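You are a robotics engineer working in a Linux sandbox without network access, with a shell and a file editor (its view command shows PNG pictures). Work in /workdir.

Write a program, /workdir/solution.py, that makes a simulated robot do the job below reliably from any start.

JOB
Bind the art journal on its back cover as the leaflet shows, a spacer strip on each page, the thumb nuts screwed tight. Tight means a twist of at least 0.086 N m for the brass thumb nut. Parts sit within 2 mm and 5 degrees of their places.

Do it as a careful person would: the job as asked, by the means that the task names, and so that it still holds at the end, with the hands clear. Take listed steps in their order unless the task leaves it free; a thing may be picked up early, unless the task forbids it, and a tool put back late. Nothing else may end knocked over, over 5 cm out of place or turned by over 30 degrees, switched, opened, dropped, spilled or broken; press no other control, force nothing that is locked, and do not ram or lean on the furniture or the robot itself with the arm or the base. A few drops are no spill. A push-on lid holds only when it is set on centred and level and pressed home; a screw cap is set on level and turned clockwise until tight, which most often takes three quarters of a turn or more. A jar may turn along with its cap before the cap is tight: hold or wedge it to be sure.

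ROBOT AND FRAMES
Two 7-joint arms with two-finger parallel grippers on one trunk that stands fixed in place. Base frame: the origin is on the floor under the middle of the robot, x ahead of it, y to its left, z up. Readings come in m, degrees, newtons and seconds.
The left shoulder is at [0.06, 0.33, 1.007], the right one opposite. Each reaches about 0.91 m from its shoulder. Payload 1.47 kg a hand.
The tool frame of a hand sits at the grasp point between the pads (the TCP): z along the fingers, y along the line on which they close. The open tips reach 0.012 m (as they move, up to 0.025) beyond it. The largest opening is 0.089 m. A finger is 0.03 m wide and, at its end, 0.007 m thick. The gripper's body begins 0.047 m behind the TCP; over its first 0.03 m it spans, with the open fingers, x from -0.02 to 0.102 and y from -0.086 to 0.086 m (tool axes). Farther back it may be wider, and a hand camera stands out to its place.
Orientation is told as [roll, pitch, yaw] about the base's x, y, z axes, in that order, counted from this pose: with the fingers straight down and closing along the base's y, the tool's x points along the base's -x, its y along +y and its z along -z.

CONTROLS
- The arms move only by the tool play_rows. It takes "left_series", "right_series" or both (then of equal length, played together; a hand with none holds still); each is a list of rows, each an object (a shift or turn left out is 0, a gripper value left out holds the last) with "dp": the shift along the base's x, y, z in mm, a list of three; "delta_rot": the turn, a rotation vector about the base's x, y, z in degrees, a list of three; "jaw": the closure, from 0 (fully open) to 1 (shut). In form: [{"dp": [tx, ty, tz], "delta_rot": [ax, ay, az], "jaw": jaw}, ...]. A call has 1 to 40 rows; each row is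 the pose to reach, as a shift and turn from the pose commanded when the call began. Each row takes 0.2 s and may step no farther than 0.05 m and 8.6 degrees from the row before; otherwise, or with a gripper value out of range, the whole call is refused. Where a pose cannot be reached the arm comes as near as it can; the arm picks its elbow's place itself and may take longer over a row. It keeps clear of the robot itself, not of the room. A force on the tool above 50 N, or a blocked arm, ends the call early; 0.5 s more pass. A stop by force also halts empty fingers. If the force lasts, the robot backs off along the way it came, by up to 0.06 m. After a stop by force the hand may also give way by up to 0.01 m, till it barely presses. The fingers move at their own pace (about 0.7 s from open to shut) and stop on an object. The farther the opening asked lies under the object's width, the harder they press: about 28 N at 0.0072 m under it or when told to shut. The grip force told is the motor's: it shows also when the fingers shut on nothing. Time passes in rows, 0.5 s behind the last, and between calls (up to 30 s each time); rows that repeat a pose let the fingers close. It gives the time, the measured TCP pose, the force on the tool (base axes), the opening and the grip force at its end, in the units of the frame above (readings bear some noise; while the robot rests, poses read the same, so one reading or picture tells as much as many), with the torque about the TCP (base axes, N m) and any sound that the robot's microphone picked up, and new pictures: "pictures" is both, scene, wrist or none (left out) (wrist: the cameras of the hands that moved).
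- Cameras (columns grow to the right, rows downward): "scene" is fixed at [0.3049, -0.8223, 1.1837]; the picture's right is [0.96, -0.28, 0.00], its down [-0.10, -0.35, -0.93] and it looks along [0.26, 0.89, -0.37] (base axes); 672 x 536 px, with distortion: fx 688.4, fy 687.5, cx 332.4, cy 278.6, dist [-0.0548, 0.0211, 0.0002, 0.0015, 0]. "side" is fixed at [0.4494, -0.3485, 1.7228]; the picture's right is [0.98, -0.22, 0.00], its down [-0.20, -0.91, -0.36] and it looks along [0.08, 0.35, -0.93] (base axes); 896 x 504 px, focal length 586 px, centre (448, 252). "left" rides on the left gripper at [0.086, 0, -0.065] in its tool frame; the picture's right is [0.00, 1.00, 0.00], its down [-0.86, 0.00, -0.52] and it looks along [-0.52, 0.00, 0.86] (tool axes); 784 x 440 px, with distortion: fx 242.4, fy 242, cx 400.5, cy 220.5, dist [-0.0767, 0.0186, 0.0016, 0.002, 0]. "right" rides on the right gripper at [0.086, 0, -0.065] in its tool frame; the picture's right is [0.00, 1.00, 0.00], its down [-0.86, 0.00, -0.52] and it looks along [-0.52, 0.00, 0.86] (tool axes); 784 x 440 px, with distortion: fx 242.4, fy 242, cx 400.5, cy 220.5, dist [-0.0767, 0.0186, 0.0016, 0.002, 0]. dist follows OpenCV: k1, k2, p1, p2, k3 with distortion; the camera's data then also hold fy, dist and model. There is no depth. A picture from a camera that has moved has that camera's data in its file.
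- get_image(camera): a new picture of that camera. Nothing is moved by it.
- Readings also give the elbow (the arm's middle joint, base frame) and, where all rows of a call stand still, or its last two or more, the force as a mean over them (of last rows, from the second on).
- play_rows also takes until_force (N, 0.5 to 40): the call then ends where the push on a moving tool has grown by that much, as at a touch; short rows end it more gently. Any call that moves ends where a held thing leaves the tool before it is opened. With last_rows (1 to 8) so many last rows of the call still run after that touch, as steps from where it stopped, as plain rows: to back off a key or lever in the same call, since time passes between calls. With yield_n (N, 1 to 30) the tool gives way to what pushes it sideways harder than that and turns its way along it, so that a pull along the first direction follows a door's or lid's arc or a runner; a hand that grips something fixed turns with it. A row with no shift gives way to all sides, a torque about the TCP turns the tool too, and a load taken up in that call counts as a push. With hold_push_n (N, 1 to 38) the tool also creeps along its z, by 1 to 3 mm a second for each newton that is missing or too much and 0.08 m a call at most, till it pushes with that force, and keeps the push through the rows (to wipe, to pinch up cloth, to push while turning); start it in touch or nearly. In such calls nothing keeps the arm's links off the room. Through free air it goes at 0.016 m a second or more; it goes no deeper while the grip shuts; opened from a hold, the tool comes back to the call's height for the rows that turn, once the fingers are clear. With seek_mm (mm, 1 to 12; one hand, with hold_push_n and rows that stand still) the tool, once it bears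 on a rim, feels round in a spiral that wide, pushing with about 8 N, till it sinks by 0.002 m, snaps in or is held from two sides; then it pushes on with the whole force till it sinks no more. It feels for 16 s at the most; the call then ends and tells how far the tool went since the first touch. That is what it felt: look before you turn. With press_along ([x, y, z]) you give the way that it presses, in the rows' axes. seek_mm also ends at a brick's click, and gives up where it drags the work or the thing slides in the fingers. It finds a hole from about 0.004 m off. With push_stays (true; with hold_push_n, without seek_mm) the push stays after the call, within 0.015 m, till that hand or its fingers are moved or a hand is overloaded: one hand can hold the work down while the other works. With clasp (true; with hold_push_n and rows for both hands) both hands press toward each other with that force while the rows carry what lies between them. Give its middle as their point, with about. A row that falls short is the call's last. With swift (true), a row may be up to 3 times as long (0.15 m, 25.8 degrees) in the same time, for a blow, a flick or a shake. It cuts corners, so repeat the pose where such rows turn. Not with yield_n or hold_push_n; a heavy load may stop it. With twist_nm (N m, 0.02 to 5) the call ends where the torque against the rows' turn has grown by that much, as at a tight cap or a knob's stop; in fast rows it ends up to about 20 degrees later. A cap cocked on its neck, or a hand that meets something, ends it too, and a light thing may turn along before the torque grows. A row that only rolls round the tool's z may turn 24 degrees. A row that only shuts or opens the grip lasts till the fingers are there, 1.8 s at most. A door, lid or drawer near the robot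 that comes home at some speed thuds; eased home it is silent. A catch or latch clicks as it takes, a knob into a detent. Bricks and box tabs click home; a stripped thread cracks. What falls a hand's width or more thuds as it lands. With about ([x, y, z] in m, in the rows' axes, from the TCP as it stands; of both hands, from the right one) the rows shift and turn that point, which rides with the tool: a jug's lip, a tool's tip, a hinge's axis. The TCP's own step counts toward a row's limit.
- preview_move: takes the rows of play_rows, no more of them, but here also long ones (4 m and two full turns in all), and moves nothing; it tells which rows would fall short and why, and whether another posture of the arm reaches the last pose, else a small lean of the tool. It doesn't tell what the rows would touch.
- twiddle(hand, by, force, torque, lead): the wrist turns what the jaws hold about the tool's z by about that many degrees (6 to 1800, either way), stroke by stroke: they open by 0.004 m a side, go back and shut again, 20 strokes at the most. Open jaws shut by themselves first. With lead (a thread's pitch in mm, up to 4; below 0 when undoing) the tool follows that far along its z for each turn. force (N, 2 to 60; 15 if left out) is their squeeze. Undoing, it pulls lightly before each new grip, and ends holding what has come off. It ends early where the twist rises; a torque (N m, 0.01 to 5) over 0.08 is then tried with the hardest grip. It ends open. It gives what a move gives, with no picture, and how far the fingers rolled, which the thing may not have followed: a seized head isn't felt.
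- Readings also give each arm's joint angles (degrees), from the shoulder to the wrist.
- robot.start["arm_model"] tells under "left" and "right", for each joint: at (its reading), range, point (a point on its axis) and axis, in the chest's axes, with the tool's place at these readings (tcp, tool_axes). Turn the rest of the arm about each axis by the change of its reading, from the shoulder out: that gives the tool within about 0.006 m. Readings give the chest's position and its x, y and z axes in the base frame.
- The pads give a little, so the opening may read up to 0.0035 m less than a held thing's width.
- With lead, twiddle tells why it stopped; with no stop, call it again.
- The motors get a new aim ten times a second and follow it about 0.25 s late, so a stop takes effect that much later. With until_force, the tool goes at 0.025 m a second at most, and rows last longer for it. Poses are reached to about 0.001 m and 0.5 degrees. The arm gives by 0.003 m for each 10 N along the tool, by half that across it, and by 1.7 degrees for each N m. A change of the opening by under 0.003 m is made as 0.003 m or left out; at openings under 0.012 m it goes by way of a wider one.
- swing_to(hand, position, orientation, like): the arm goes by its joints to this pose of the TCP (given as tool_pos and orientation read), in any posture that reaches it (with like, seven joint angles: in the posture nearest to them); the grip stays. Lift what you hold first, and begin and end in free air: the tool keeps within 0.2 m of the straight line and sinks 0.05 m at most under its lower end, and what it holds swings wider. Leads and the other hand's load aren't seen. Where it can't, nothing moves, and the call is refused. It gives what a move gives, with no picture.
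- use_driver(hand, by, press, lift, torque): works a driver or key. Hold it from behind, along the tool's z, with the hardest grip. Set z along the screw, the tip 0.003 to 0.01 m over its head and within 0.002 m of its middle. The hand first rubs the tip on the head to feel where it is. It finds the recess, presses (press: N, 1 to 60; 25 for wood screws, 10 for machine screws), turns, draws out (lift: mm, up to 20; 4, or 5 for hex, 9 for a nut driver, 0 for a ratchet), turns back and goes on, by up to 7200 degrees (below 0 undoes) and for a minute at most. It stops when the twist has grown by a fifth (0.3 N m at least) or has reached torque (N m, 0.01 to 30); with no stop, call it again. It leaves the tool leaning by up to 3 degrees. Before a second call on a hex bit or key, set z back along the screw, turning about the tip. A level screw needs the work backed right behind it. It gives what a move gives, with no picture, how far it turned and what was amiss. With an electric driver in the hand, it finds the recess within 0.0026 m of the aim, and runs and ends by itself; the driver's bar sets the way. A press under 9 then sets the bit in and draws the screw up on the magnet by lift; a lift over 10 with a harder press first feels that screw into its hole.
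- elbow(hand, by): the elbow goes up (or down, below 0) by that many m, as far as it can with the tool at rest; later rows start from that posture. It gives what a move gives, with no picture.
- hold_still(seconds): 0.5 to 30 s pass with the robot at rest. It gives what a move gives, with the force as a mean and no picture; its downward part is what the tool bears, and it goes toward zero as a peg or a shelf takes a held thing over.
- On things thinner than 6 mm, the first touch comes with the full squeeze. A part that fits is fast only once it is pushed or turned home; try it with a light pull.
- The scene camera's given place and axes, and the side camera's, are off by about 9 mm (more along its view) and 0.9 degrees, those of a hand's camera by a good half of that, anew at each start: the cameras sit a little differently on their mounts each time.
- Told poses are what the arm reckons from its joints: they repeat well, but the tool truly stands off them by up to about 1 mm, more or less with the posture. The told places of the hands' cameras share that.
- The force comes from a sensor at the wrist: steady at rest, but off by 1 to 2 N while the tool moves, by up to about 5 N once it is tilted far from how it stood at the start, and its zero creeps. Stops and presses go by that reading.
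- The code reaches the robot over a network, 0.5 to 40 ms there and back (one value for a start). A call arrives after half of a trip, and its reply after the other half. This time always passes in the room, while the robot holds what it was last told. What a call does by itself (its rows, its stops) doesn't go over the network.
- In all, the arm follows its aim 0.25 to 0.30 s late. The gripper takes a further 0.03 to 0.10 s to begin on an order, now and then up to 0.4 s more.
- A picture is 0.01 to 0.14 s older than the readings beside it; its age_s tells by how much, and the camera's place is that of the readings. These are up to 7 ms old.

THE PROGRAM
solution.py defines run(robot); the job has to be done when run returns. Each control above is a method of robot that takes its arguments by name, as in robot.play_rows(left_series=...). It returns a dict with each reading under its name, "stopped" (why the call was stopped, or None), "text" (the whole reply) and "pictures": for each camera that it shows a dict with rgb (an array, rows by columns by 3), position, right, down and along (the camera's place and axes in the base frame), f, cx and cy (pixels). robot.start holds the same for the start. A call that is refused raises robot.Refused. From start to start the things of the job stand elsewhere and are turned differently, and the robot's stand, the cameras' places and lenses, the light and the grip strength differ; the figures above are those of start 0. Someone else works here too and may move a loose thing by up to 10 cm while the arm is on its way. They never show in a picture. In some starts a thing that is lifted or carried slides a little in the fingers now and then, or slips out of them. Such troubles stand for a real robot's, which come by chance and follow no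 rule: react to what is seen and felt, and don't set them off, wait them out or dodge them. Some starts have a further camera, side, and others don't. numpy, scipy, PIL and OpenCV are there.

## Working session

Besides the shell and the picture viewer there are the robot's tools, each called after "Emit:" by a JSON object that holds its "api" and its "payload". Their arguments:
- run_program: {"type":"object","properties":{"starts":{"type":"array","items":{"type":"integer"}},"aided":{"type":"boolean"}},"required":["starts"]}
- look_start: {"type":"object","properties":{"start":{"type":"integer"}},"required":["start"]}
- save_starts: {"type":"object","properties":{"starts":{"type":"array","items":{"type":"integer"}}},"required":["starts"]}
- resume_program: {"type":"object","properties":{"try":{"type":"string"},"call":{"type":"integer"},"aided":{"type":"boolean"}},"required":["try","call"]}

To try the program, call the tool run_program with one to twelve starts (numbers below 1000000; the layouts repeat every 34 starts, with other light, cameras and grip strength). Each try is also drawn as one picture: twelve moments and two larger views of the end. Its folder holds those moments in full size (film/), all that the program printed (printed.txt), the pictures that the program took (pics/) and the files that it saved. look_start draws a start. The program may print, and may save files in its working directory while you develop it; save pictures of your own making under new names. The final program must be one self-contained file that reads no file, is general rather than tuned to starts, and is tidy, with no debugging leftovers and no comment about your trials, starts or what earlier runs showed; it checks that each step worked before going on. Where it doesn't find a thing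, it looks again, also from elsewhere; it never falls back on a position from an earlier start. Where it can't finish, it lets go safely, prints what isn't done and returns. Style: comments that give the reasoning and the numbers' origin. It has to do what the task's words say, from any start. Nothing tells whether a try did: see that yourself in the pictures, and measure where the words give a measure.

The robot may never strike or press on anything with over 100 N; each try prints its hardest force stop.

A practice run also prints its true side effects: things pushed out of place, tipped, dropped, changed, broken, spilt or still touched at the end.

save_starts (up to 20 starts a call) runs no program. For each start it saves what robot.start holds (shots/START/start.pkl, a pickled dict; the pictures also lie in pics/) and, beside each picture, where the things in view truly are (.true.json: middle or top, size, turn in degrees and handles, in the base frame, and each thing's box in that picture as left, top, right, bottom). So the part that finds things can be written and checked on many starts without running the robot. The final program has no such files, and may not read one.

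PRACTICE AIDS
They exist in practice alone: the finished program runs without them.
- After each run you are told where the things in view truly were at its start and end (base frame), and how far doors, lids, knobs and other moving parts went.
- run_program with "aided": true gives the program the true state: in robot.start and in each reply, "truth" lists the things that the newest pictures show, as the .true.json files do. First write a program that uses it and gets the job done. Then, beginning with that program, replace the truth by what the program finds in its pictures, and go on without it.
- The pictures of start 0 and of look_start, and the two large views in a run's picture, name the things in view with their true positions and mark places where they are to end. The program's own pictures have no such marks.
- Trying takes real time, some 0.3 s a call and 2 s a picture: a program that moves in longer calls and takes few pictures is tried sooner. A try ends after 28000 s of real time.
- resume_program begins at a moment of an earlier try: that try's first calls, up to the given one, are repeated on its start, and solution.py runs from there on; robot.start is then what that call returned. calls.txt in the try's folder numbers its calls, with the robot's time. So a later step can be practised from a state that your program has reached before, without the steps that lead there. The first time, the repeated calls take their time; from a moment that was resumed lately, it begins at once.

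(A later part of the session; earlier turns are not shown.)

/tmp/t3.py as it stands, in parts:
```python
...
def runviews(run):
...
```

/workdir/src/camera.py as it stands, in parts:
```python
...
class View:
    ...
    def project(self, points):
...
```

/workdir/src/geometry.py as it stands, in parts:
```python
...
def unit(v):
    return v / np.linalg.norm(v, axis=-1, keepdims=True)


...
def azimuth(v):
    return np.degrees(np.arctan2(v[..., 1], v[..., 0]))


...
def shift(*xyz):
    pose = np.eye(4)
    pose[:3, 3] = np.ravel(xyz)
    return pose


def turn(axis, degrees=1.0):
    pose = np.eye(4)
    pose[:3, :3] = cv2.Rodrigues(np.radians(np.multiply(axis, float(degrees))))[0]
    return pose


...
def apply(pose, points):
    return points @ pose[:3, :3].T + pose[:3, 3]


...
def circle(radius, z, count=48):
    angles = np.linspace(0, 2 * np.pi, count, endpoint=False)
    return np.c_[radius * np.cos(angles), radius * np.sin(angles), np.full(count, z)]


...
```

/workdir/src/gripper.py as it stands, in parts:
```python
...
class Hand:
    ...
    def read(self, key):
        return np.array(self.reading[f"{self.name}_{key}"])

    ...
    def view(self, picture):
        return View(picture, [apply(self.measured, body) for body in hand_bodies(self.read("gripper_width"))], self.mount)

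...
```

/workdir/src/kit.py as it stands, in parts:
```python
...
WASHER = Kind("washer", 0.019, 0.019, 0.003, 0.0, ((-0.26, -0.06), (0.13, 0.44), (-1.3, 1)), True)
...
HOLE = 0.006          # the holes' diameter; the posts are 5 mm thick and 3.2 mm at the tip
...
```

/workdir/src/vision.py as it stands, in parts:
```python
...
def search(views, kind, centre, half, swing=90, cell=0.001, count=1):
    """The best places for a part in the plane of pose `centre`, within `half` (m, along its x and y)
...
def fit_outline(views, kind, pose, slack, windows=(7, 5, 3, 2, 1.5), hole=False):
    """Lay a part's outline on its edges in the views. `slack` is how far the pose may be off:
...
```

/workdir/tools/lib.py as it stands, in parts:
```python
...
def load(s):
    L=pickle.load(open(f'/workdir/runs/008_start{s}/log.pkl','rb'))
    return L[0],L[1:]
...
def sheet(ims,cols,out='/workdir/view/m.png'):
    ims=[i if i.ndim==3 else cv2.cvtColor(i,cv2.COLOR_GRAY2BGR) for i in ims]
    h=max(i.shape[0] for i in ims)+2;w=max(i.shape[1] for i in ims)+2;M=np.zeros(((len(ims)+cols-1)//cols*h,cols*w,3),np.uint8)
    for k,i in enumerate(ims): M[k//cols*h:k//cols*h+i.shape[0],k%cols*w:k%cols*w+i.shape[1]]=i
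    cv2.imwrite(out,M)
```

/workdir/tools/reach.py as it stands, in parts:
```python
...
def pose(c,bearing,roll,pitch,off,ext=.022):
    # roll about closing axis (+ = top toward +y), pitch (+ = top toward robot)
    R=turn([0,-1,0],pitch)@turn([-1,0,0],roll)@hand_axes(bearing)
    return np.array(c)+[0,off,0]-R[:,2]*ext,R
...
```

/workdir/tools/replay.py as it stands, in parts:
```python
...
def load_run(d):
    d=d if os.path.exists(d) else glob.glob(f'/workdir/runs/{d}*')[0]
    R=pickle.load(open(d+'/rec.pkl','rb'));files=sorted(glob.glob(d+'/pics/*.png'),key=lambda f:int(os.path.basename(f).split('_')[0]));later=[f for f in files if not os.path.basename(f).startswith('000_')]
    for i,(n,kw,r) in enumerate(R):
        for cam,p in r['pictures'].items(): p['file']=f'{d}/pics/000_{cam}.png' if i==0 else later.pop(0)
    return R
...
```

```bash
cd /workdir
grep -n "== thumb" runs/012_start5/log.txt; awk '/== thumb/{n++} n>=1' runs/012_start5/log.txt | grep -v -E "fit |pic " | cut -c1-170 | awk 'NR<22 || (NR>44 && NR<110)'
```

```text
407:== thumb nut (547.7 -155.0 740.9) yaw -90.1 tip (0.0 0.0) right roll 0 pitch 0 off 0 h14 facing 90 cpu 31 wall 741
485:== thumb nut (768.5 -148.5 750.4) yaw -90.1 tip (0.0 0.0) right roll -4 pitch 0 off 0 h9 facing -120 cpu 33 wall 1354
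== thumb nut (547.7 -155.0 740.9) yaw -90.1 tip (0.0 0.0) right roll 0 pitch 0 off 0 h14 facing 90 cpu 31 wall 741
  #343 t469 r n4  (720.3 -174.3 825.2) F(-0.1 -0.7 -0.5) Tz-0.02 w88.4  
  #346 t471 r n1  (721.1 -174.2 838.3) F(0.0 -0.4 -0.2) Tz-0.02 w88.4  
  #347 t475 r n16  (538.1 -154.9 838.2) F(-0.3 -0.5 -0.5) Tz-0.02 w32.5  
  #350 t477 r n3  (538.9 -153.7 793.5) F(-0.1 -0.4 -0.2) Tz-0.01 w32.5  
  #353 t481 r n9 until=5 (537.3 -154.3 767.4) F(0.0 -0.4 -0.3) Tz-0.02 w32.5  
  #354 t482 r n2  (537.3 -154.3 767.5) F(0.0 -0.5 -0.5) Tz-0.02 w18.0  
  #355 t484 r n5  (536.5 -154.4 841.5) F(-0.2 -0.6 -0.7) Tz-0.01 w18.0  
  #356 t488 r n16  (721.6 -174.9 841.2) F(0.1 -0.3 -0.6) Tz-0.01 w18.0  
    hold change (0.2 0.1 1.3) yaw -0.0 tip (-0.2 -0.0) vs grip (0.1 0.1 0.7) yaw -0.0 tip (-0.2 -0.0) seat (717.5 -166.7 787.5) yaw 30.3 tip (0.0 0.0)
  #359 t490 r n2  (728.9 -172.0 828.5) F(1.5 -1.1 3.5) Tz-0.03 w18.0  
  #360 t491 r n13 until=3 (726.7 -171.9 822.8) F(0.2 -0.5 0.4) Tz-0.02 w18.0 STOP stopped in row 5 (right hand): the force on the tool changed by as much as  
  #361 t492 r n1  (726.4 -171.9 826.8) F(0.0 -0.6 -0.7) Tz-0.02 w18.0  
  #362 t492 r n1  (722.0 -174.7 825.1) F(-0.3 -0.4 -0.9) Tz-0.03 w18.0  
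  #363 t495 r n10 until=3 (722.1 -174.8 819.6) F(0.4 -0.6 0.0) Tz-0.01 w18.0 STOP stopped in row 9 (right hand): the force on the tool changed by as much as  
  #364 t497 r n8 hold_=3 press=[0, 0, -1] (712.9 -174.9 819.8) F(-1.1 -1.2 2.0) Tz-0.02 w18.0  
  #365 t499 r n2  (712.8 -175.2 818.7) F(0.1 -0.5 -0.2) Tz-0.03 w28.1  
    stroke 0.0 (np.int64(80), 200)
  #366 t500 r n2  (713.0 -174.7 837.5) F(0.0 -0.5 -0.6) Tz-0.03 w28.1  
  #367 t501 r n3  (717.9 -167.5 837.8) F(0.1 -0.5 -0.5) Tz-0.02 w28.1  
  #368 t503 r n6 until=5 (717.3 -166.4 815.4) F(0.2 -0.5 0.0) Tz-0.01 w28.1  
  #392 t584 r n25  (717.4 -166.4 816.3) F(0.3 -0.5 -0.9) Tz-0.02 w28.1  
  #393 t587 r n2  (717.7 -167.0 816.8) F(-0.1 -1.1 1.7) Tz-0.01 w17.7  
  #394 t592 r n25 twist=0.18 (717.4 -166.5 816.3) F(0.4 -0.5 0.0) Tz-0.03 w17.7  
  #395 t593 r n2  (717.4 -166.5 816.3) F(0.3 -0.5 -0.3) Tz-0.01 w27.5  
  #396 t599 r n26  (717.1 -167.1 815.9) F(0.2 -0.5 -0.6) Tz-0.03 w27.5  
  #397 t600 r n2  (717.9 -167.0 816.0) F(0.5 -0.5 0.5) Tz-0.01 w17.7  
  #398 t606 r n25 twist=0.18 (716.8 -167.1 815.7) F(0.1 -0.8 -0.3) Tz-0.02 w17.7  
  #399 t607 r n2  (716.8 -167.1 815.7) F(0.0 -0.8 -0.1) Tz-0.02 w28.1  
  #400 t613 r n25  (717.0 -166.8 816.0) F(0.4 -0.8 -0.3) Tz-0.03 w28.1  
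  #401 t614 r n2  (717.5 -166.8 816.3) F(1.0 -0.9 0.2) Tz-0.03 w18.0  
  #402 t620 r n25 twist=0.18 (717.3 -166.4 815.8) F(0.1 -0.5 -0.3) Tz-0.03 w18.0  
  #403 t621 r n2  (717.5 -166.5 816.1) F(0.0 -0.9 -0.3) Tz-0.01 w28.1  
  #404 t626 r n26  (717.6 -166.8 816.1) F(0.1 -1.0 -0.3) Tz-0.01 w28.1  
  #405 t628 r n2  (717.5 -166.9 816.1) F(-0.1 -1.0 -0.2) Tz-0.01 w17.7  
  #406 t634 r n25 twist=0.18 (717.5 -166.5 816.1) F(0.2 -0.3 -0.1) Tz-0.01 w17.7  
  #407 t636 r n2  (717.4 -167.2 816.2) F(0.0 -0.6 0.1) Tz-0.02 w27.5  
  #408 t642 r n25  (717.7 -166.7 816.4) F(0.3 -0.8 -0.1) Tz-0.03 w27.5  
  #409 t643 r n2  (717.7 -166.7 816.4) F(0.0 -0.6 -0.1) Tz-0.01 w17.7  
  #410 t649 r n25 twist=0.18 (717.1 -167.6 816.3) F(0.6 -0.6 -0.1) Tz-0.10 w17.7 STOP stopped in row 25 (right hand): the torque grew by the amount asked; the co 
  #411 t650 r n3 twist=0.18 (717.3 -167.0 816.2) F(0.4 -0.2 -0.2) Tz-0.09 w17.7 STOP stopped in row 3 (right hand): the torque grew by the amount asked; the com 
  #412 t652 r n2 twist=0.18 (717.0 -166.8 816.2) F(0.2 -0.7 -0.2) Tz-0.03 w17.7 STOP stopped in row 2 (right hand): the torque grew by the amount asked; the com 
  #413 t653 r n2  (717.0 -166.8 816.2) F(0.1 -0.7 -0.3) Tz-0.02 w27.5  
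  #414 t654 r n2  (716.9 -166.7 837.9) F(0.1 -0.6 -0.4) Tz-0.02 w27.5  
  #415 t655 r n1  (716.9 -166.7 838.6) F(0.1 -0.5 -0.2) Tz-0.02 w88.4  
== thumb nut (768.5 -148.5 750.4) yaw -90.1 tip (0.0 0.0) right roll -4 pitch 0 off 0 h9 facing -120 cpu 33 wall 1354
  #418 t664 r n35  (715.2 -80.2 826.4) F(0.2 -0.4 -0.3) Tz-0.01 w88.4  
  #421 t666 r n1  (715.3 -79.2 839.2) F(0.1 -0.5 -0.1) Tz-0.01 w88.4  
  #422 t668 r n3  (765.4 -145.9 840.0) F(0.1 -0.6 -0.2) Tz-0.01 w32.5  
  #425 t670 r n2  (766.3 -145.4 803.7) F(0.0 -0.4 -0.4) Tz-0.01 w32.5  
  #428 t673 r n9 until=5 (766.5 -146.0 777.1) F(0.1 -0.3 -0.1) Tz-0.01 w32.5  
  #429 t674 r n2  (766.5 -146.3 778.4) F(0.2 -0.4 0.2) Tz-0.02 w17.7  
  #430 t676 r n5  (765.9 -145.3 841.4) F(0.3 -0.2 -0.3) Tz-0.02 w17.7  
  #431 t678 r n3  (715.6 -81.7 842.0) F(0.0 -0.4 -0.2) Tz-0.01 w17.7  
    hold change (0.1 0.3 0.2) yaw -0.0 tip (-0.2 -0.1) vs grip (0.6 0.3 -1.1) yaw -0.0 tip (-0.2 -0.1) seat (717.7 -82.9 787.8) yaw -90.0 tip (0.0 0.0)
  #434 t680 r n2  (718.7 -77.3 827.0) F(0.1 -0.3 -0.4) Tz-0.01 w17.7  
  #435 t682 r n10 until=3 (718.5 -77.2 824.7) F(-0.2 -0.2 0.5) Tz-0.01 w17.7 STOP stopped in row 7 (right hand): the force on the tool changed by as much as  
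  #436 t682 r n1  (718.4 -77.2 828.4) F(-0.1 -0.1 -0.3) Tz-0.02 w17.7  
  #437 t683 r n1  (715.1 -80.9 826.9) F(-0.1 -0.2 -0.3) Tz-0.01 w17.7  
  #438 t686 r n10 until=3 (715.0 -81.3 821.9) F(-0.1 -0.4 0.5) Tz-0.03 w17.7 STOP stopped in row 9 (right hand): the force on the tool changed by as much as  
  #439 t688 r n8 hold_=3 press=[0, 0, -1] (717.9 -80.0 821.5) F(-0.8 -1.2 3.4) Tz-0.01 w17.7  
  #440 t689 r n2  (717.8 -80.0 821.5) F(-0.1 -0.2 -0.1) Tz-0.02 w27.5  
    stroke 0.0 (np.int64(90), 200)
  #441 t690 r n2  (718.2 -79.8 838.0) F(0.0 -0.2 -0.3) Tz-0.02 w27.5  
  #442 t691 r n1  (717.8 -83.1 837.7) F(0.1 -0.4 -0.5) Tz-0.01 w27.5  
  #443 t693 r n6 until=5 (717.2 -82.5 815.8) F(0.3 -0.4 -0.1) Tz-0.01 w27.5  
  #444 t695 r n2  (717.1 -82.6 815.9) F(-0.4 -0.9 -0.1) Tz-0.02 w17.7  
  #445 t700 r n25 twist=0.18 (717.2 -82.3 815.7) F(0.0 -0.5 -0.3) Tz-0.01 w17.7  
  #446 t702 r n2  (717.2 -82.3 815.8) F(0.1 -0.3 -0.4) Tz-0.01 w27.5  
  #447 t707 r n25  (717.0 -82.4 816.3) F(0.1 -0.3 -0.2) Tz-0.01 w27.5  
  #448 t708 r n2  (717.1 -82.4 816.5) F(0.3 -0.5 0.0) Tz0.01 w17.7  
  #449 t714 r n25 twist=0.18 (717.4 -82.5 816.0) F(0.2 -0.5 -0.3) Tz-0.04 w17.7  
  #450 t715 r n2  (717.4 -82.5 816.1) F(0.3 -0.2 -0.4) Tz-0.01 w27.5  
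  #451 t721 r n25  (717.4 -82.5 816.2) F(0.2 -0.3 -0.3) Tz-0.01 w27.5  
  #452 t722 r n2  (717.4 -82.5 816.2) F(0.0 -0.4 -0.3) Tz0.00 w18.0  
  #453 t727 r n25 twist=0.18 (716.7 -82.2 815.9) F(0.1 -0.4 -0.3) Tz-0.03 w18.0  
  #454 t728 r n2  (717.0 -82.2 816.8) F(0.1 -0.1 -0.3) Tz-0.01 w28.1  
  #455 t734 r n25  (717.6 -82.6 816.8) F(0.1 -0.6 -0.4) Tz0.00 w28.1  
  #456 t736 r n2  (717.4 -82.8 816.7) F(-0.5 -0.5 -0.2) Tz-0.01 w17.7  
  #457 t741 r n25 twist=0.18 (717.5 -82.3 816.3) F(0.2 -0.4 -0.4) Tz-0.02 w17.7  
  #458 t742 r n2  (717.4 -82.4 816.2) F(0.0 -0.4 -0.5) Tz-0.01 w27.5  
  #459 t748 r n26  (717.5 -82.1 816.9) F(0.2 -0.3 -0.4) Tz-0.02 w27.5  
  #460 t749 r n2  (717.5 -82.2 816.8) F(0.2 -0.5 -0.5) Tz-0.01 w17.7  
  #461 t755 r n25 twist=0.18 (717.1 -82.9 816.2) F(0.0 -0.7 -0.3) Tz-0.03 w17.7  
  #462 t756 r n2  (717.6 -82.6 816.2) F(0.4 -0.3 -0.4) Tz-0.02 w27.5  
  #463 t762 r n26  (717.2 -82.9 816.0) F(0.2 -0.3 -0.6) Tz-0.02 w27.5  
```

```bash
cd /workdir && tail -22 runs/012_start5/log.txt | cut -c1-200; python3 - <<'E'
import pickle
R=pickle.load(open('/workdir/runs/012_start5/rec.pkl','rb'))
for i in (410,411,412,485,489,490):
    if i<len(R):
        r=R[i][2];print(i,r['right_orientation'],r['right_wrist_torque'],r['stopped'],r.get('sounds'),r.get('sound'))
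print(R[410][2]['text'])
E
```

```text
  #474 t797 r n2  (717.6 -83.0 816.4) F(0.4 -0.1 -0.3) Tz-0.01 w28.1  
  #475 t803 r n26  (717.7 -83.5 817.3) F(0.4 -0.3 -0.3) Tz-0.01 w28.1  
  #476 t804 r n2  (717.5 -83.5 817.0) F(0.4 -0.5 -0.4) Tz0.00 w18.0  
  #477 t809 r n25 twist=0.18 (717.5 -82.5 816.7) F(0.3 0.1 -0.3) Tz-0.02 w18.0  
  #478 t810 r n2  (717.5 -82.5 816.7) F(0.4 0.0 -0.4) Tz-0.01 w28.1  
  #479 t816 r n26  (718.0 -83.1 817.7) F(0.7 0.2 0.0) Tz-0.01 w28.1  
  #480 t818 r n2  (717.2 -82.4 816.0) F(0.3 -0.1 -0.4) Tz-0.02 w17.7  
  #481 t823 r n25 twist=0.18 (716.8 -82.8 816.2) F(0.5 -0.6 -0.2) Tz0.00 w17.7  
  #482 t824 r n2  (717.2 -82.9 816.6) F(0.5 0.0 -0.5) Tz-0.01 w27.5  
  #483 t830 r n25  (717.2 -82.6 817.0) F(0.3 0.2 -0.3) Tz-0.01 w27.5  
  #484 t831 r n2  (718.1 -83.1 817.5) F(0.3 -0.1 0.2) Tz0.00 w17.7  
  #485 t838 r n25 twist=0.18 (717.3 -82.5 816.9) F(0.5 -0.4 -0.2) Tz0.17 w17.7  
  #486 t839 r n2  (716.9 -83.2 817.1) F(0.4 -0.2 -0.4) Tz-0.01 w27.5  
  #487 t844 r n25  (717.0 -82.9 816.7) F(0.4 -0.4 -0.3) Tz-0.01 w27.5  
  #488 t846 r n2  (717.1 -82.8 817.2) F(0.7 0.1 0.0) Tz0.02 w18.0  
  #489 t847 r n25 twist=0.18 (716.9 -82.8 816.9) F(0.0 0.6 0.0) Tz-0.03 w17.7 STOP stopped in row 4 (right hand): the torque grew by the amount asked; the com 
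  #490 t848 r n2  (717.7 -83.5 816.6) F(0.3 -0.2 -0.3) Tz0.00 w27.5  
  #491 t853 r n40  (717.8 -83.8 816.9) F(0.5 -0.3 -0.6) Tz-0.01 w27.5  
  #492 t854 r n2  (717.4 -83.4 838.2) F(0.4 0.0 -0.6) Tz0.00 w27.5  
  #493 t855 r n30  (713.8 -85.7 839.4) F(0.4 -0.1 -0.4) Tz-0.01 w88.4  
  #494 t859 r n17  (389.4 -389.8 1007.6) F(0.5 0.0 -0.3) Tz-0.01 w88.4  
END cpu 34 wall 1871
410 [0.0, -0.1, 77.9] [0.09, -0.01, -0.1] stopped in row 25 (right hand): the torque grew by the amount asked; the commanded pose is now the measured one None None
411 [0.1, -0.1, 72.7] [0.08, -0.04, -0.09] stopped in row 3 (right hand): the torque grew by the amount asked; the commanded pose is now the measured one None None
412 [0.1, -0.1, 60.9] [0.09, -0.02, -0.03] stopped in row 2 (right hand): the torque grew by the amount asked; the commanded pose is now the measured one None None
485 [-0.1, -0.1, 70.2] [0.05, 0.08, 0.17] None None None
489 [0.0, 0.2, -107.2] [0.04, 0.03, -0.03] stopped in row 4 (right hand): the torque grew by the amount asked; the commanded pose is now the measured one None None
490 [0.0, 0.2, -107.2] [0.04, 0.03, 0.0] None None None
time: 649.4
left_tool_pos: [0.3901, 0.3903, 1.0069]
left_orientation: [-0.1, 0.1, 90.0]
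left_wrist_force: [0.0, -0.1, 0.3]
left_wrist_torque: [0.01, 0.0, 0.0]
left_gripper_width: 0.0887
left_gripper_force: 0.0
left_joint angles: [17.3, -30.5, -22.9, 136.3, -11.9, 72.5, -89.1]
left_elbow: [-0.0359, 0.3808, 1.2841]
right_tool_pos: [0.7171, -0.1676, 0.8163]
right_orientation: [0.0, -0.1, 77.9]
right_wrist_force: [0.6, -0.6, -0.1]
right_wrist_torque: [0.09, -0.01, -0.1]
right_gripper_width: 0.0177
right_gripper_force: 23.8
right_joint angles: [24.0, 52.2, -16.8, 65.9, 14.9, 63.8, 108.9]
right_elbow: [0.3059, -0.2369, 1.1472]
right joints allow a turn about the tool's z of: [70.0, -310.0]
chest position: [0.0, -0.0, 1.007]
chest axes: [[1.0, 0.0, 0.0], [0.0, 1.0, 0.0], [0.0, 0.0, 1.0]]
stopped in row 25 (right hand): the torque grew by the amount asked; the commanded pose is now the measured one
```

```bash
cd /workdir && cat /tmp/t3.py; cat tools/pics.py; for s in 0 1 5; do echo; grep -n -E "== washer|fit washer [12] |pic |hold change" runs/012_start$s/log.txt | awk '/== washer/{n++} n>=1 && n<=2' | grep -B1 -E "fit washer" | grep -v '^--' | cut -c1-150 | head -14; done
```

```text
exec(open('/workdir/tools/lib.py').read());sys.path.insert(0,'/workdir/tools')
from replay import load_run,pixels
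import re
def runviews(run):
    R=load_run(run);d=glob.glob(f'/workdir/runs/{run}')[0];out=[];st=None
    for n,kw,r in R[1:]:
        if n=='get_image': out.append((kw['camera'],st,r))
        else: st=r
    M={}
    ms=re.findall(r"mount \('\((.*?)\)'",open(d+'/log.txt').read())
    for h,m in zip(('right','left'),ms): M[h]=np.array([float(x) for x in m.split()])/1000
    def get(i):
        cam,st,r=out[i-1];v=mkview(pixels(r)['pictures'][cam],M[cam],st,cam);v.truth=r.get('truth');return v
    return get
def f(v,k=1000,d=1): return '('+' '.join('%.*f'%(d,x*k) for x in np.ravel(v))+')'
def pz(p): return f(p[:3,3])+' yaw %.1f tip %s'%(azimuth(p[:3,0]),f(np.degrees(np.arcsin(p[2,:2])),1))
"""pics.py RUN:N RUN:N ... [-c x0,y0,x1,y1] [-s scale] [-k cols]  -> view/m.png ; N = 'pic N' of the log"""
import sys,glob,os,cv2,numpy as np
a=sys.argv[1:];o={'-c':'200,40,600,380','-s':'1.2','-k':'2'};items=[]
while a:
    x=a.pop(0)
    if x in o: o[x]=a.pop(0)
    else: items.append(x)
x0,y0,x1,y1=map(int,o['-c'].split(','));ims=[]
for it in items:
    r,ns=it.split(':');d=glob.glob(f'/workdir/runs/{r.replace("s","_start")}')[0]
    F=[f for f in sorted(glob.glob(d+'/pics/*.png'),key=lambda f:int(os.path.basename(f).split('_')[0])) if not os.path.basename(f).startswith('000_')]
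    for n in ns.split(','):
        im=cv2.imread(F[int(n)-1])[y0:y1,x0:x1];im=(255*(im/255.)**.75).astype(np.uint8)
        im=cv2.resize(im,None,fx=float(o['-s']),fy=float(o['-s']),interpolation=cv2.INTER_CUBIC);cv2.putText(im,f'{r}:{n}',(3,12),0,.45,(255,255,255));ims.append(im)
k=int(o['-k']);ims+=[ims[0]*0]*(-len(ims)%k)
cv2.imwrite('/workdir/view/m.png',np.vstack([np.hstack(ims[i:i+k]) for i in range(0,len(ims),k)]))

447:  #367 pic 74 right
448:    fit washer 1 (542.1 -290.7 756.3) yaw -89.9 tip (0.0 -0.0) sup (1.00 0.79 0.33 0.79) b-0.03  TRUE (542 -290) z (757 760) yaw -90.0 tilt 0
450:  #370 pic 75 right
451:    fit washer 2 (542.1 -291.6 755.7) yaw -89.9 tip (-0.0 0.0) sup (0.74 0.73 0.36 0.74) b-0.06  TRUE (542 -290) z (757 760) yaw -90.0 tilt 0
456:  #376 pic 76 right
457:    fit washer 1 (667.0 -69.1 815.4) yaw 90.3 tip (-0.2 -0.0) sup (0.47 0.68 0.69 0.60) b-0.01  TRUE (667 -66) z (818 821) yaw -90.0 tilt 0
490:  #401 pic 78 right
491:    fit washer 1 (542.1 -229.8 757.8) yaw -90.0 tip (0.0 -0.0) sup (1.00 0.78 0.37 0.86) b-0.01  TRUE (542 -230) z (757 760) yaw -90.0 tilt 0
493:  #404 pic 79 right
494:    fit washer 2 (542.1 -230.4 757.4) yaw -90.0 tip (-0.0 0.0) sup (0.79 0.69 0.42 0.61) b-0.05  TRUE (542 -230) z (757 760) yaw -90.0 tilt 0
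499:  #410 pic 80 right
500:    fit washer 1 (666.6 -69.2 815.1) yaw 90.2 tip (0.1 -0.1) sup (0.53 0.66 0.67 0.53) b-0.03  TRUE (667 -68) z (816 819) yaw -90.0 tilt 1

344:  #291 pic 63 right
345:    fit washer 1 (541.3 -240.3 757.6) yaw -90.8 tip (-0.0 -0.0) sup (1.00 0.57 0.40 0.79) b-0.02  TRUE (542 -240) z (757 760) yaw -90.0 tilt 0
347:  #294 pic 64 right
348:    fit washer 2 (541.3 -241.4 756.0) yaw -90.8 tip (-0.0 -0.0) sup (0.83 0.61 0.55 0.65) b-0.04  TRUE (542 -240) z (757 760) yaw -90.0 tilt 0
353:  #300 pic 65 right
354:    fit washer 1 (666.6 -19.7 815.9) yaw 89.8 tip (0.1 0.0) sup (0.60 0.90 0.98 0.72) b-0.03  TRUE (667 -16) z (818 821) yaw -89.0 tilt 0
361:  #306 pic 66 right
362:    fit washer 1 (666.1 -17.6 816.0) yaw 90.3 tip (0.2 0.0) sup (0.52 0.90 0.97 0.72) b-0.04  TRUE (667 -14) z (818 821) yaw -89.0 tilt 0
369:  #312 pic 67 right
370:    fit washer 1 (666.1 -18.0 816.5) yaw 89.8 tip (0.0 -0.3) sup (0.58 0.91 0.98 0.79) b-0.03  TRUE (667 -15) z (818 822) yaw -89.0 tilt 0
377:  #318 pic 68 right
378:    fit washer 1 (665.9 -17.6 815.9) yaw 89.8 tip (0.1 0.3) sup (0.64 0.94 0.97 0.87) b-0.04  TRUE (667 -15) z (818 821) yaw -89.0 tilt 1
385:  #324 pic 69 right
386:    fit washer 1 (666.0 -17.9 816.3) yaw 89.8 tip (0.0 -0.0) sup (0.65 0.81 0.97 0.81) b-0.03  TRUE (667 -15) z (818 821) yaw -89.0 tilt 1

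317:  #271 pic 60 right
318:    fit washer 1 (591.7 -329.9 757.8) yaw -90.0 tip (-0.0 0.0) sup (1.00 0.71 0.41 0.79) b-0.02  TRUE (592 -330) z (757 760) yaw -90.0 tilt 0
320:  #274 pic 61 right
321:    fit washer 2 (591.7 -332.1 755.4) yaw -90.0 tip (-0.1 0.0) sup (0.75 0.71 0.60 0.79) b-0.07  TRUE (592 -330) z (757 760) yaw -90.0 tilt 0
326:  #280 pic 62 right
327:    fit washer 1 (716.5 -168.3 816.3) yaw 90.3 tip (0.0 -0.4) sup (0.61 0.94 1.00 0.86) b-0.03  TRUE (717 -165) z (819 822) yaw -89.0 tilt 0
334:  #286 pic 63 right
335:    fit washer 1 (716.0 -167.0 816.8) yaw 89.8 tip (-0.1 0.3) sup (0.60 0.94 1.00 0.87) b-0.03  TRUE (716 -163) z (819 822) yaw -90.0 tilt 1
342:  #292 pic 64 right
343:    fit washer 1 (717.2 -166.4 816.8) yaw 90.3 tip (-0.1 -0.2) sup (0.59 0.94 1.00 0.84) b-0.03  TRUE (717 -163) z (819 822) yaw -89.0 tilt 0
350:  #298 pic 65 right
351:    fit washer 1 (716.9 -166.7 816.2) yaw 89.8 tip (-0.4 0.1) sup (0.59 0.94 1.00 0.88) b-0.03  TRUE (717 -163) z (818 821) yaw -90.0 tilt 1
358:  #304 pic 66 right
359:    fit washer 1 (716.5 -167.8 816.1) yaw 90.3 tip (-0.1 0.4) sup (0.64 1.00 1.00 0.86) b-0.03  TRUE (717 -164) z (819 822) yaw -89.0 tilt 1
```

```bash
cd /workdir && cat > /tmp/w.py <<'E'
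exec(open('/tmp/t3.py').read())
ims=[]
for run,n,p in (('012_start0',75,(.542,-.290,.757)),('012_start0',76,(.667,-.066,.818)),('012_start1',64,(.542,-.240,.757)),('012_start1',65,(.667,-.016,.818)),('012_start5',61,(.592,-.330,.757)),('012_start5',62,(.717,-.165,.819))):
    v=runviews(run)(n);c=v.project(np.array(p)).round().astype(int)
    im=v.rgb[c[1]-36:c[1]+36,c[0]-40:c[0]+40,::-1];im=cv2.resize(im,None,fx=4.5,fy=4.5,interpolation=cv2.INTER_CUBIC)
    for z in(0,.003):
      for q in (v.project(np.vstack([circle(.0095,z,36),circle(.003,z,12)])+p)-c+[40.5,36.5])*4.5-.5: cv2.circle(im,tuple(q.round().astype(int)),1,(0,0,255) if z else (255,0,0),-1)
    ims.append(im)
sheet([ims[i] for i in(0,2,4,1,3,5)],3)
E
python3 /tmp/w.py
```

```text
Traceback (most recent call last):
  File "/tmp/w.py", line 4, in <module>
    v=runviews(run)(n);c=v.project(np.array(p)).round().astype(int)
  File "<string>", line 13, in get
IndexError: list index out of range
```

View /workdir/view/m.png

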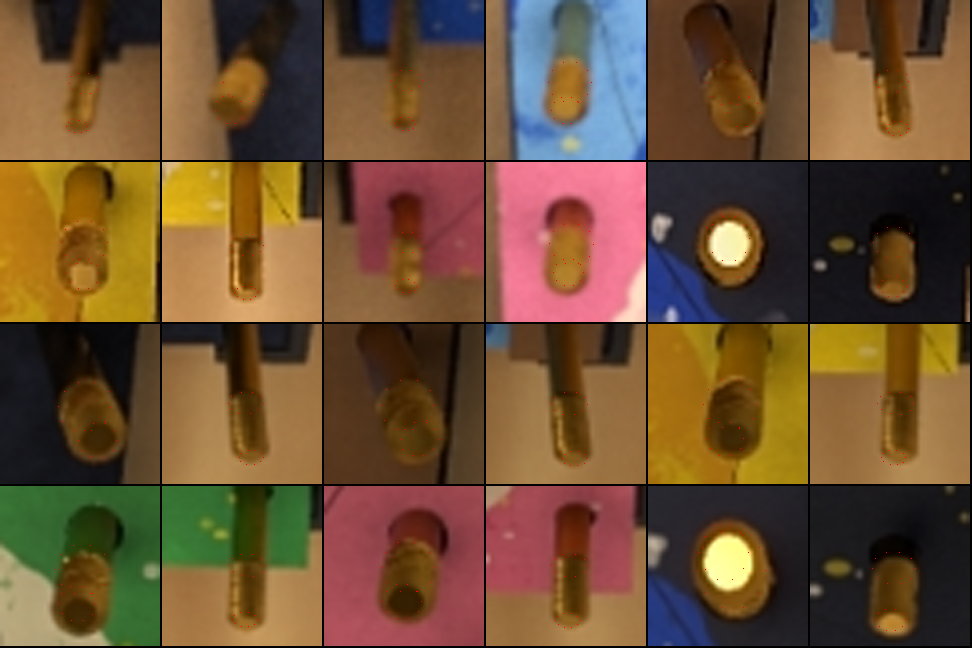

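```bash
cd /workdir && ls runs/012_start0/pics/*.png | wc -l; ls -d runs/012*; python3 - <<'E'
import pickle
for s in (0,1,5):
    R=pickle.load(open(f'/workdir/runs/012_start{s}/rec.pkl','rb'));print(len(R),sum(n=='get_image' for n,_,_ in R))
E
tail -3 runs/012_start0/log.txt | cut -c1-150; grep -c " pic " runs/012_start0/log.txt
```

```text
85
runs/012_start0
runs/012_start1
runs/012_start19
runs/012_start22
runs/012_start5
runs/012_start6
430 81
791 194
495 81
  #428 t640 r n12  (389.4 -390.1 1007.5) F(-0.1 -0.3 0.4) Tz0.02 w88.3  
  #429 t641 r n1  (389.9 -390.0 1007.4) F(-0.3 0.4 0.1) Tz0.00 w88.3  
END cpu 50 wall 1438
81
```

```bash
cd /workdir && sed -i "s#glob.glob(f'/workdir/runs/{d}\*')\[0\]#sorted(glob.glob(f'/workdir/runs/{d}*'))[0]#" tools/replay.py && cp /tmp/t3.py tools/rv.py && python3 /tmp/w.py
```

```text
(no output)
```

View /workdir/view/m.png

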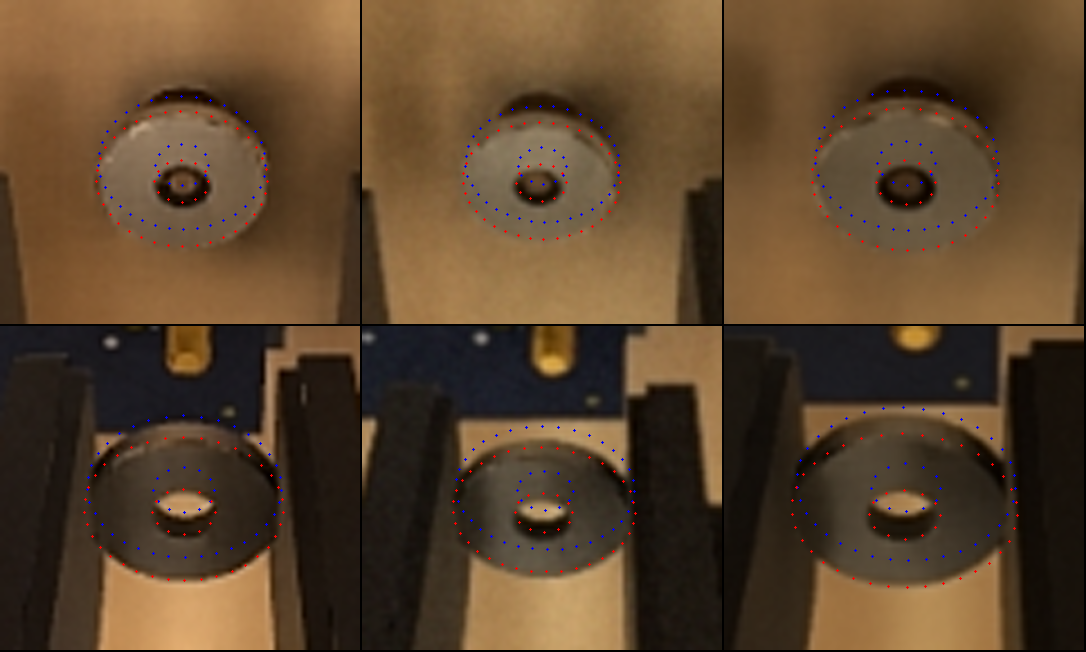

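```bash
cd /workdir && cat > /tmp/w2.py <<'E'
exec(open('/tmp/t3.py').read())
cases=[]
for run in ('012_start0','012_start1','012_start5'):
    G=runviews(run);L=open(f'/workdir/runs/{run}/log.txt').read().split('\n');pic=None;zs=[];n=0
    for l in L:
        m=re.search(r'pic (\d+) (\w+)',l)
        if m: pic=int(m[1]);cam=m[2]
        m=re.search(r'fit (yellow page|front cover) 2 \((\S+) (\S+) (\S+)\).*TRUE \((\S+) (\S+)\) z \((\S+)',l)
        if m and cam=='right': zs.append([float(m[i])-float(m[i+3]) for i in(2,3,4)])
        m=re.search(r'fit washer ([12]) \((\S+) (\S+) (\S+)\) yaw (\S+).*TRUE \((\S+) (\S+)\) z \((\S+) (\S+)\)',l)
        if m and n<9 and float(m[4])>750:
            n+=1;t=np.array([float(m[6]),float(m[7]),(float(m[8])+float(m[9]))/2-1.5])
            if abs(t[2]-757)<1 or t[2]>800: cases.append((run,pic,[G(pic-k) for k in range(int(m[1]))],t/1000,np.mean(zs,0)/1000,float(m[5])))
    print(run,np.mean(zs,0))
old=edges_of
def mk(c,rim):
    def e(kind,pose,view,hole=False):
        r=kind.width/2;corners=np.r_[circle(r-c,0),circle(r,c),circle(r,.003-c),circle(r-c,.003)]
        local=(apply(pose,corners)-view.origin)@view.axes
        hull=corners[cv2.convexHull((1000*local[:,:2]/local[:,2:]).astype(np.float32),returnPoints=False)[:,0]]
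        seg=list(zip(hull,np.roll(hull,-1,axis=0)))
        if hole:
            q=circle(HOLE/2,kind.thick,24);seg+=list(zip(q,np.roll(q,-1,axis=0)))
        P=np.array([(a+b)/2 for a,b in seg]);T=np.array([np.cross(Z,p*(1,1,0)) for p in P]);A=np.array([b-a for a,b in seg]);A=unit(T)*np.sign((T*A).sum(1))[:,None]*1e-4
        along=unit(view.project(apply(pose,P+A))-view.project(apply(pose,P)))
        return P,np.c_[along[:,1],-along[:,0]],np.round(azimuth(P)/90)%4
    return e
for hole in(False,True):
  for c in (0.00001,.0004,.0007,.001):
    edges_of=mk(c,0);E={0:[],1:[]}
    for run,pic,V,t,b,yaw in cases:
        ft=fit_outline(V,WASHER,shift(t+b)@turn(Z,yaw),(.003,.003,.003,.3,.3,1),(2.5,2,1.5,1.5),hole=hole)
        E[int(t[2]>.8)].append(np.r_[(ft.pose[:3,3]-t-b)*1000,np.nanmean(ft.support)])
    print(hole,c,'pick',np.mean(E[0],0),np.std(E[0],0)[:3],'held',np.mean(E[1],0),np.std(E[1],0)[:3],len(E[0]),len(E[1]))
E
python3 /tmp/w2.py
```

```text
012_start0 [-0.1  -0.35  0.4 ]
012_start1 [-0.65 -1.4  -0.05]
012_start5 [ 0.1 -0.9  0.1]
False 1e-05 pick [nan nan nan nan] [nan nan nan] held [nan nan nan nan] [nan nan nan] 11 13
False 0.0004 pick [nan nan nan nan] [nan nan nan] held [nan nan nan nan] [nan nan nan] 11 13
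False 0.0007 pick [nan nan nan nan] [nan nan nan] held [nan nan nan nan] [nan nan nan] 11 13
False 0.001 pick [nan nan nan nan] [nan nan nan] held [nan nan nan nan] [nan nan nan] 11 13
True 1e-05 pick [nan nan nan nan] [nan nan nan] held [nan nan nan nan] [nan nan nan] 11 13
True 0.0004 pick [nan nan nan nan] [nan nan nan] held [nan nan nan nan] [nan nan nan] 11 13
True 0.0007 pick [nan nan nan nan] [nan nan nan] held [nan nan nan nan] [nan nan nan] 11 13
True 0.001 pick [nan nan nan nan] [nan nan nan] held [nan nan nan nan] [nan nan nan] 11 13/workdir/src/geometry.py:8: RuntimeWarning: invalid value encountered in divide
  return v / np.linalg.norm(v, axis=-1, keepdims=True)
/tmp/w2.py:33: RuntimeWarning: Mean of empty slice
  E[int(t[2]>.8)].append(np.r_[(ft.pose[:3,3]-t-b)*1000,np.nanmean(ft.support)])
```

```bash
cd /workdir && sed -i 's/A=unit(T)\*np.sign((T\*A).sum(1))\[:,None\]\*1e-4/A=unit(A)*1e-4/' /tmp/w2.py && python3 /tmp/w2.py
```

```text
012_start0 [-0.1  -0.35  0.4 ]
012_start1 [-0.65 -1.4  -0.05]
012_start5 [ 0.1 -0.9  0.1]
False 1e-05 pick [-0.011 -0.779 -1.464  0.719] [0.322 0.786 0.536] held [-0.274 -1.029 -1.208  0.729] [0.268 0.313 0.376] 11 13
False 0.0004 pick [-0.014 -0.82  -1.269  0.845] [0.329 0.849 0.579] held [-0.119  0.047 -0.14   0.747] [0.27  0.303 0.227] 11 13
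False 0.0007 pick [-0.011 -0.647 -0.75   0.851] [0.321 0.737 0.614] held [-0.1    0.929  0.755  0.733] [0.368 0.438 0.414] 11 13
False 0.001 pick [-0.    -0.39  -0.149  0.881] [0.305 0.622 0.612] held [-0.073  0.556  0.765  0.634] [0.328 1.298 1.109] 11 13
True 1e-05 pick [-0.004 -0.054 -0.723  0.757] [0.305 0.595 0.42 ] held [-0.153 -1.238 -1.353  0.824] [0.265 0.221 0.272] 11 13
True 0.0004 pick [ 0.008 -0.023 -0.485  0.785] [0.304 0.58  0.542] held [-0.078  0.019 -0.19   0.823] [0.268 0.281 0.233] 11 13
True 0.0007 pick [-0.003 -0.277 -0.556  0.859] [0.312 0.623 0.628] held [0.002 1.027 0.715 0.82 ] [0.266 0.294 0.199] 11 13
True 0.001 pick [-0.007 -0.334 -0.387  0.864] [0.309 0.573 0.606] held [0.03  1.361 1.095 0.776] [0.315 0.97  0.807] 11 13
```

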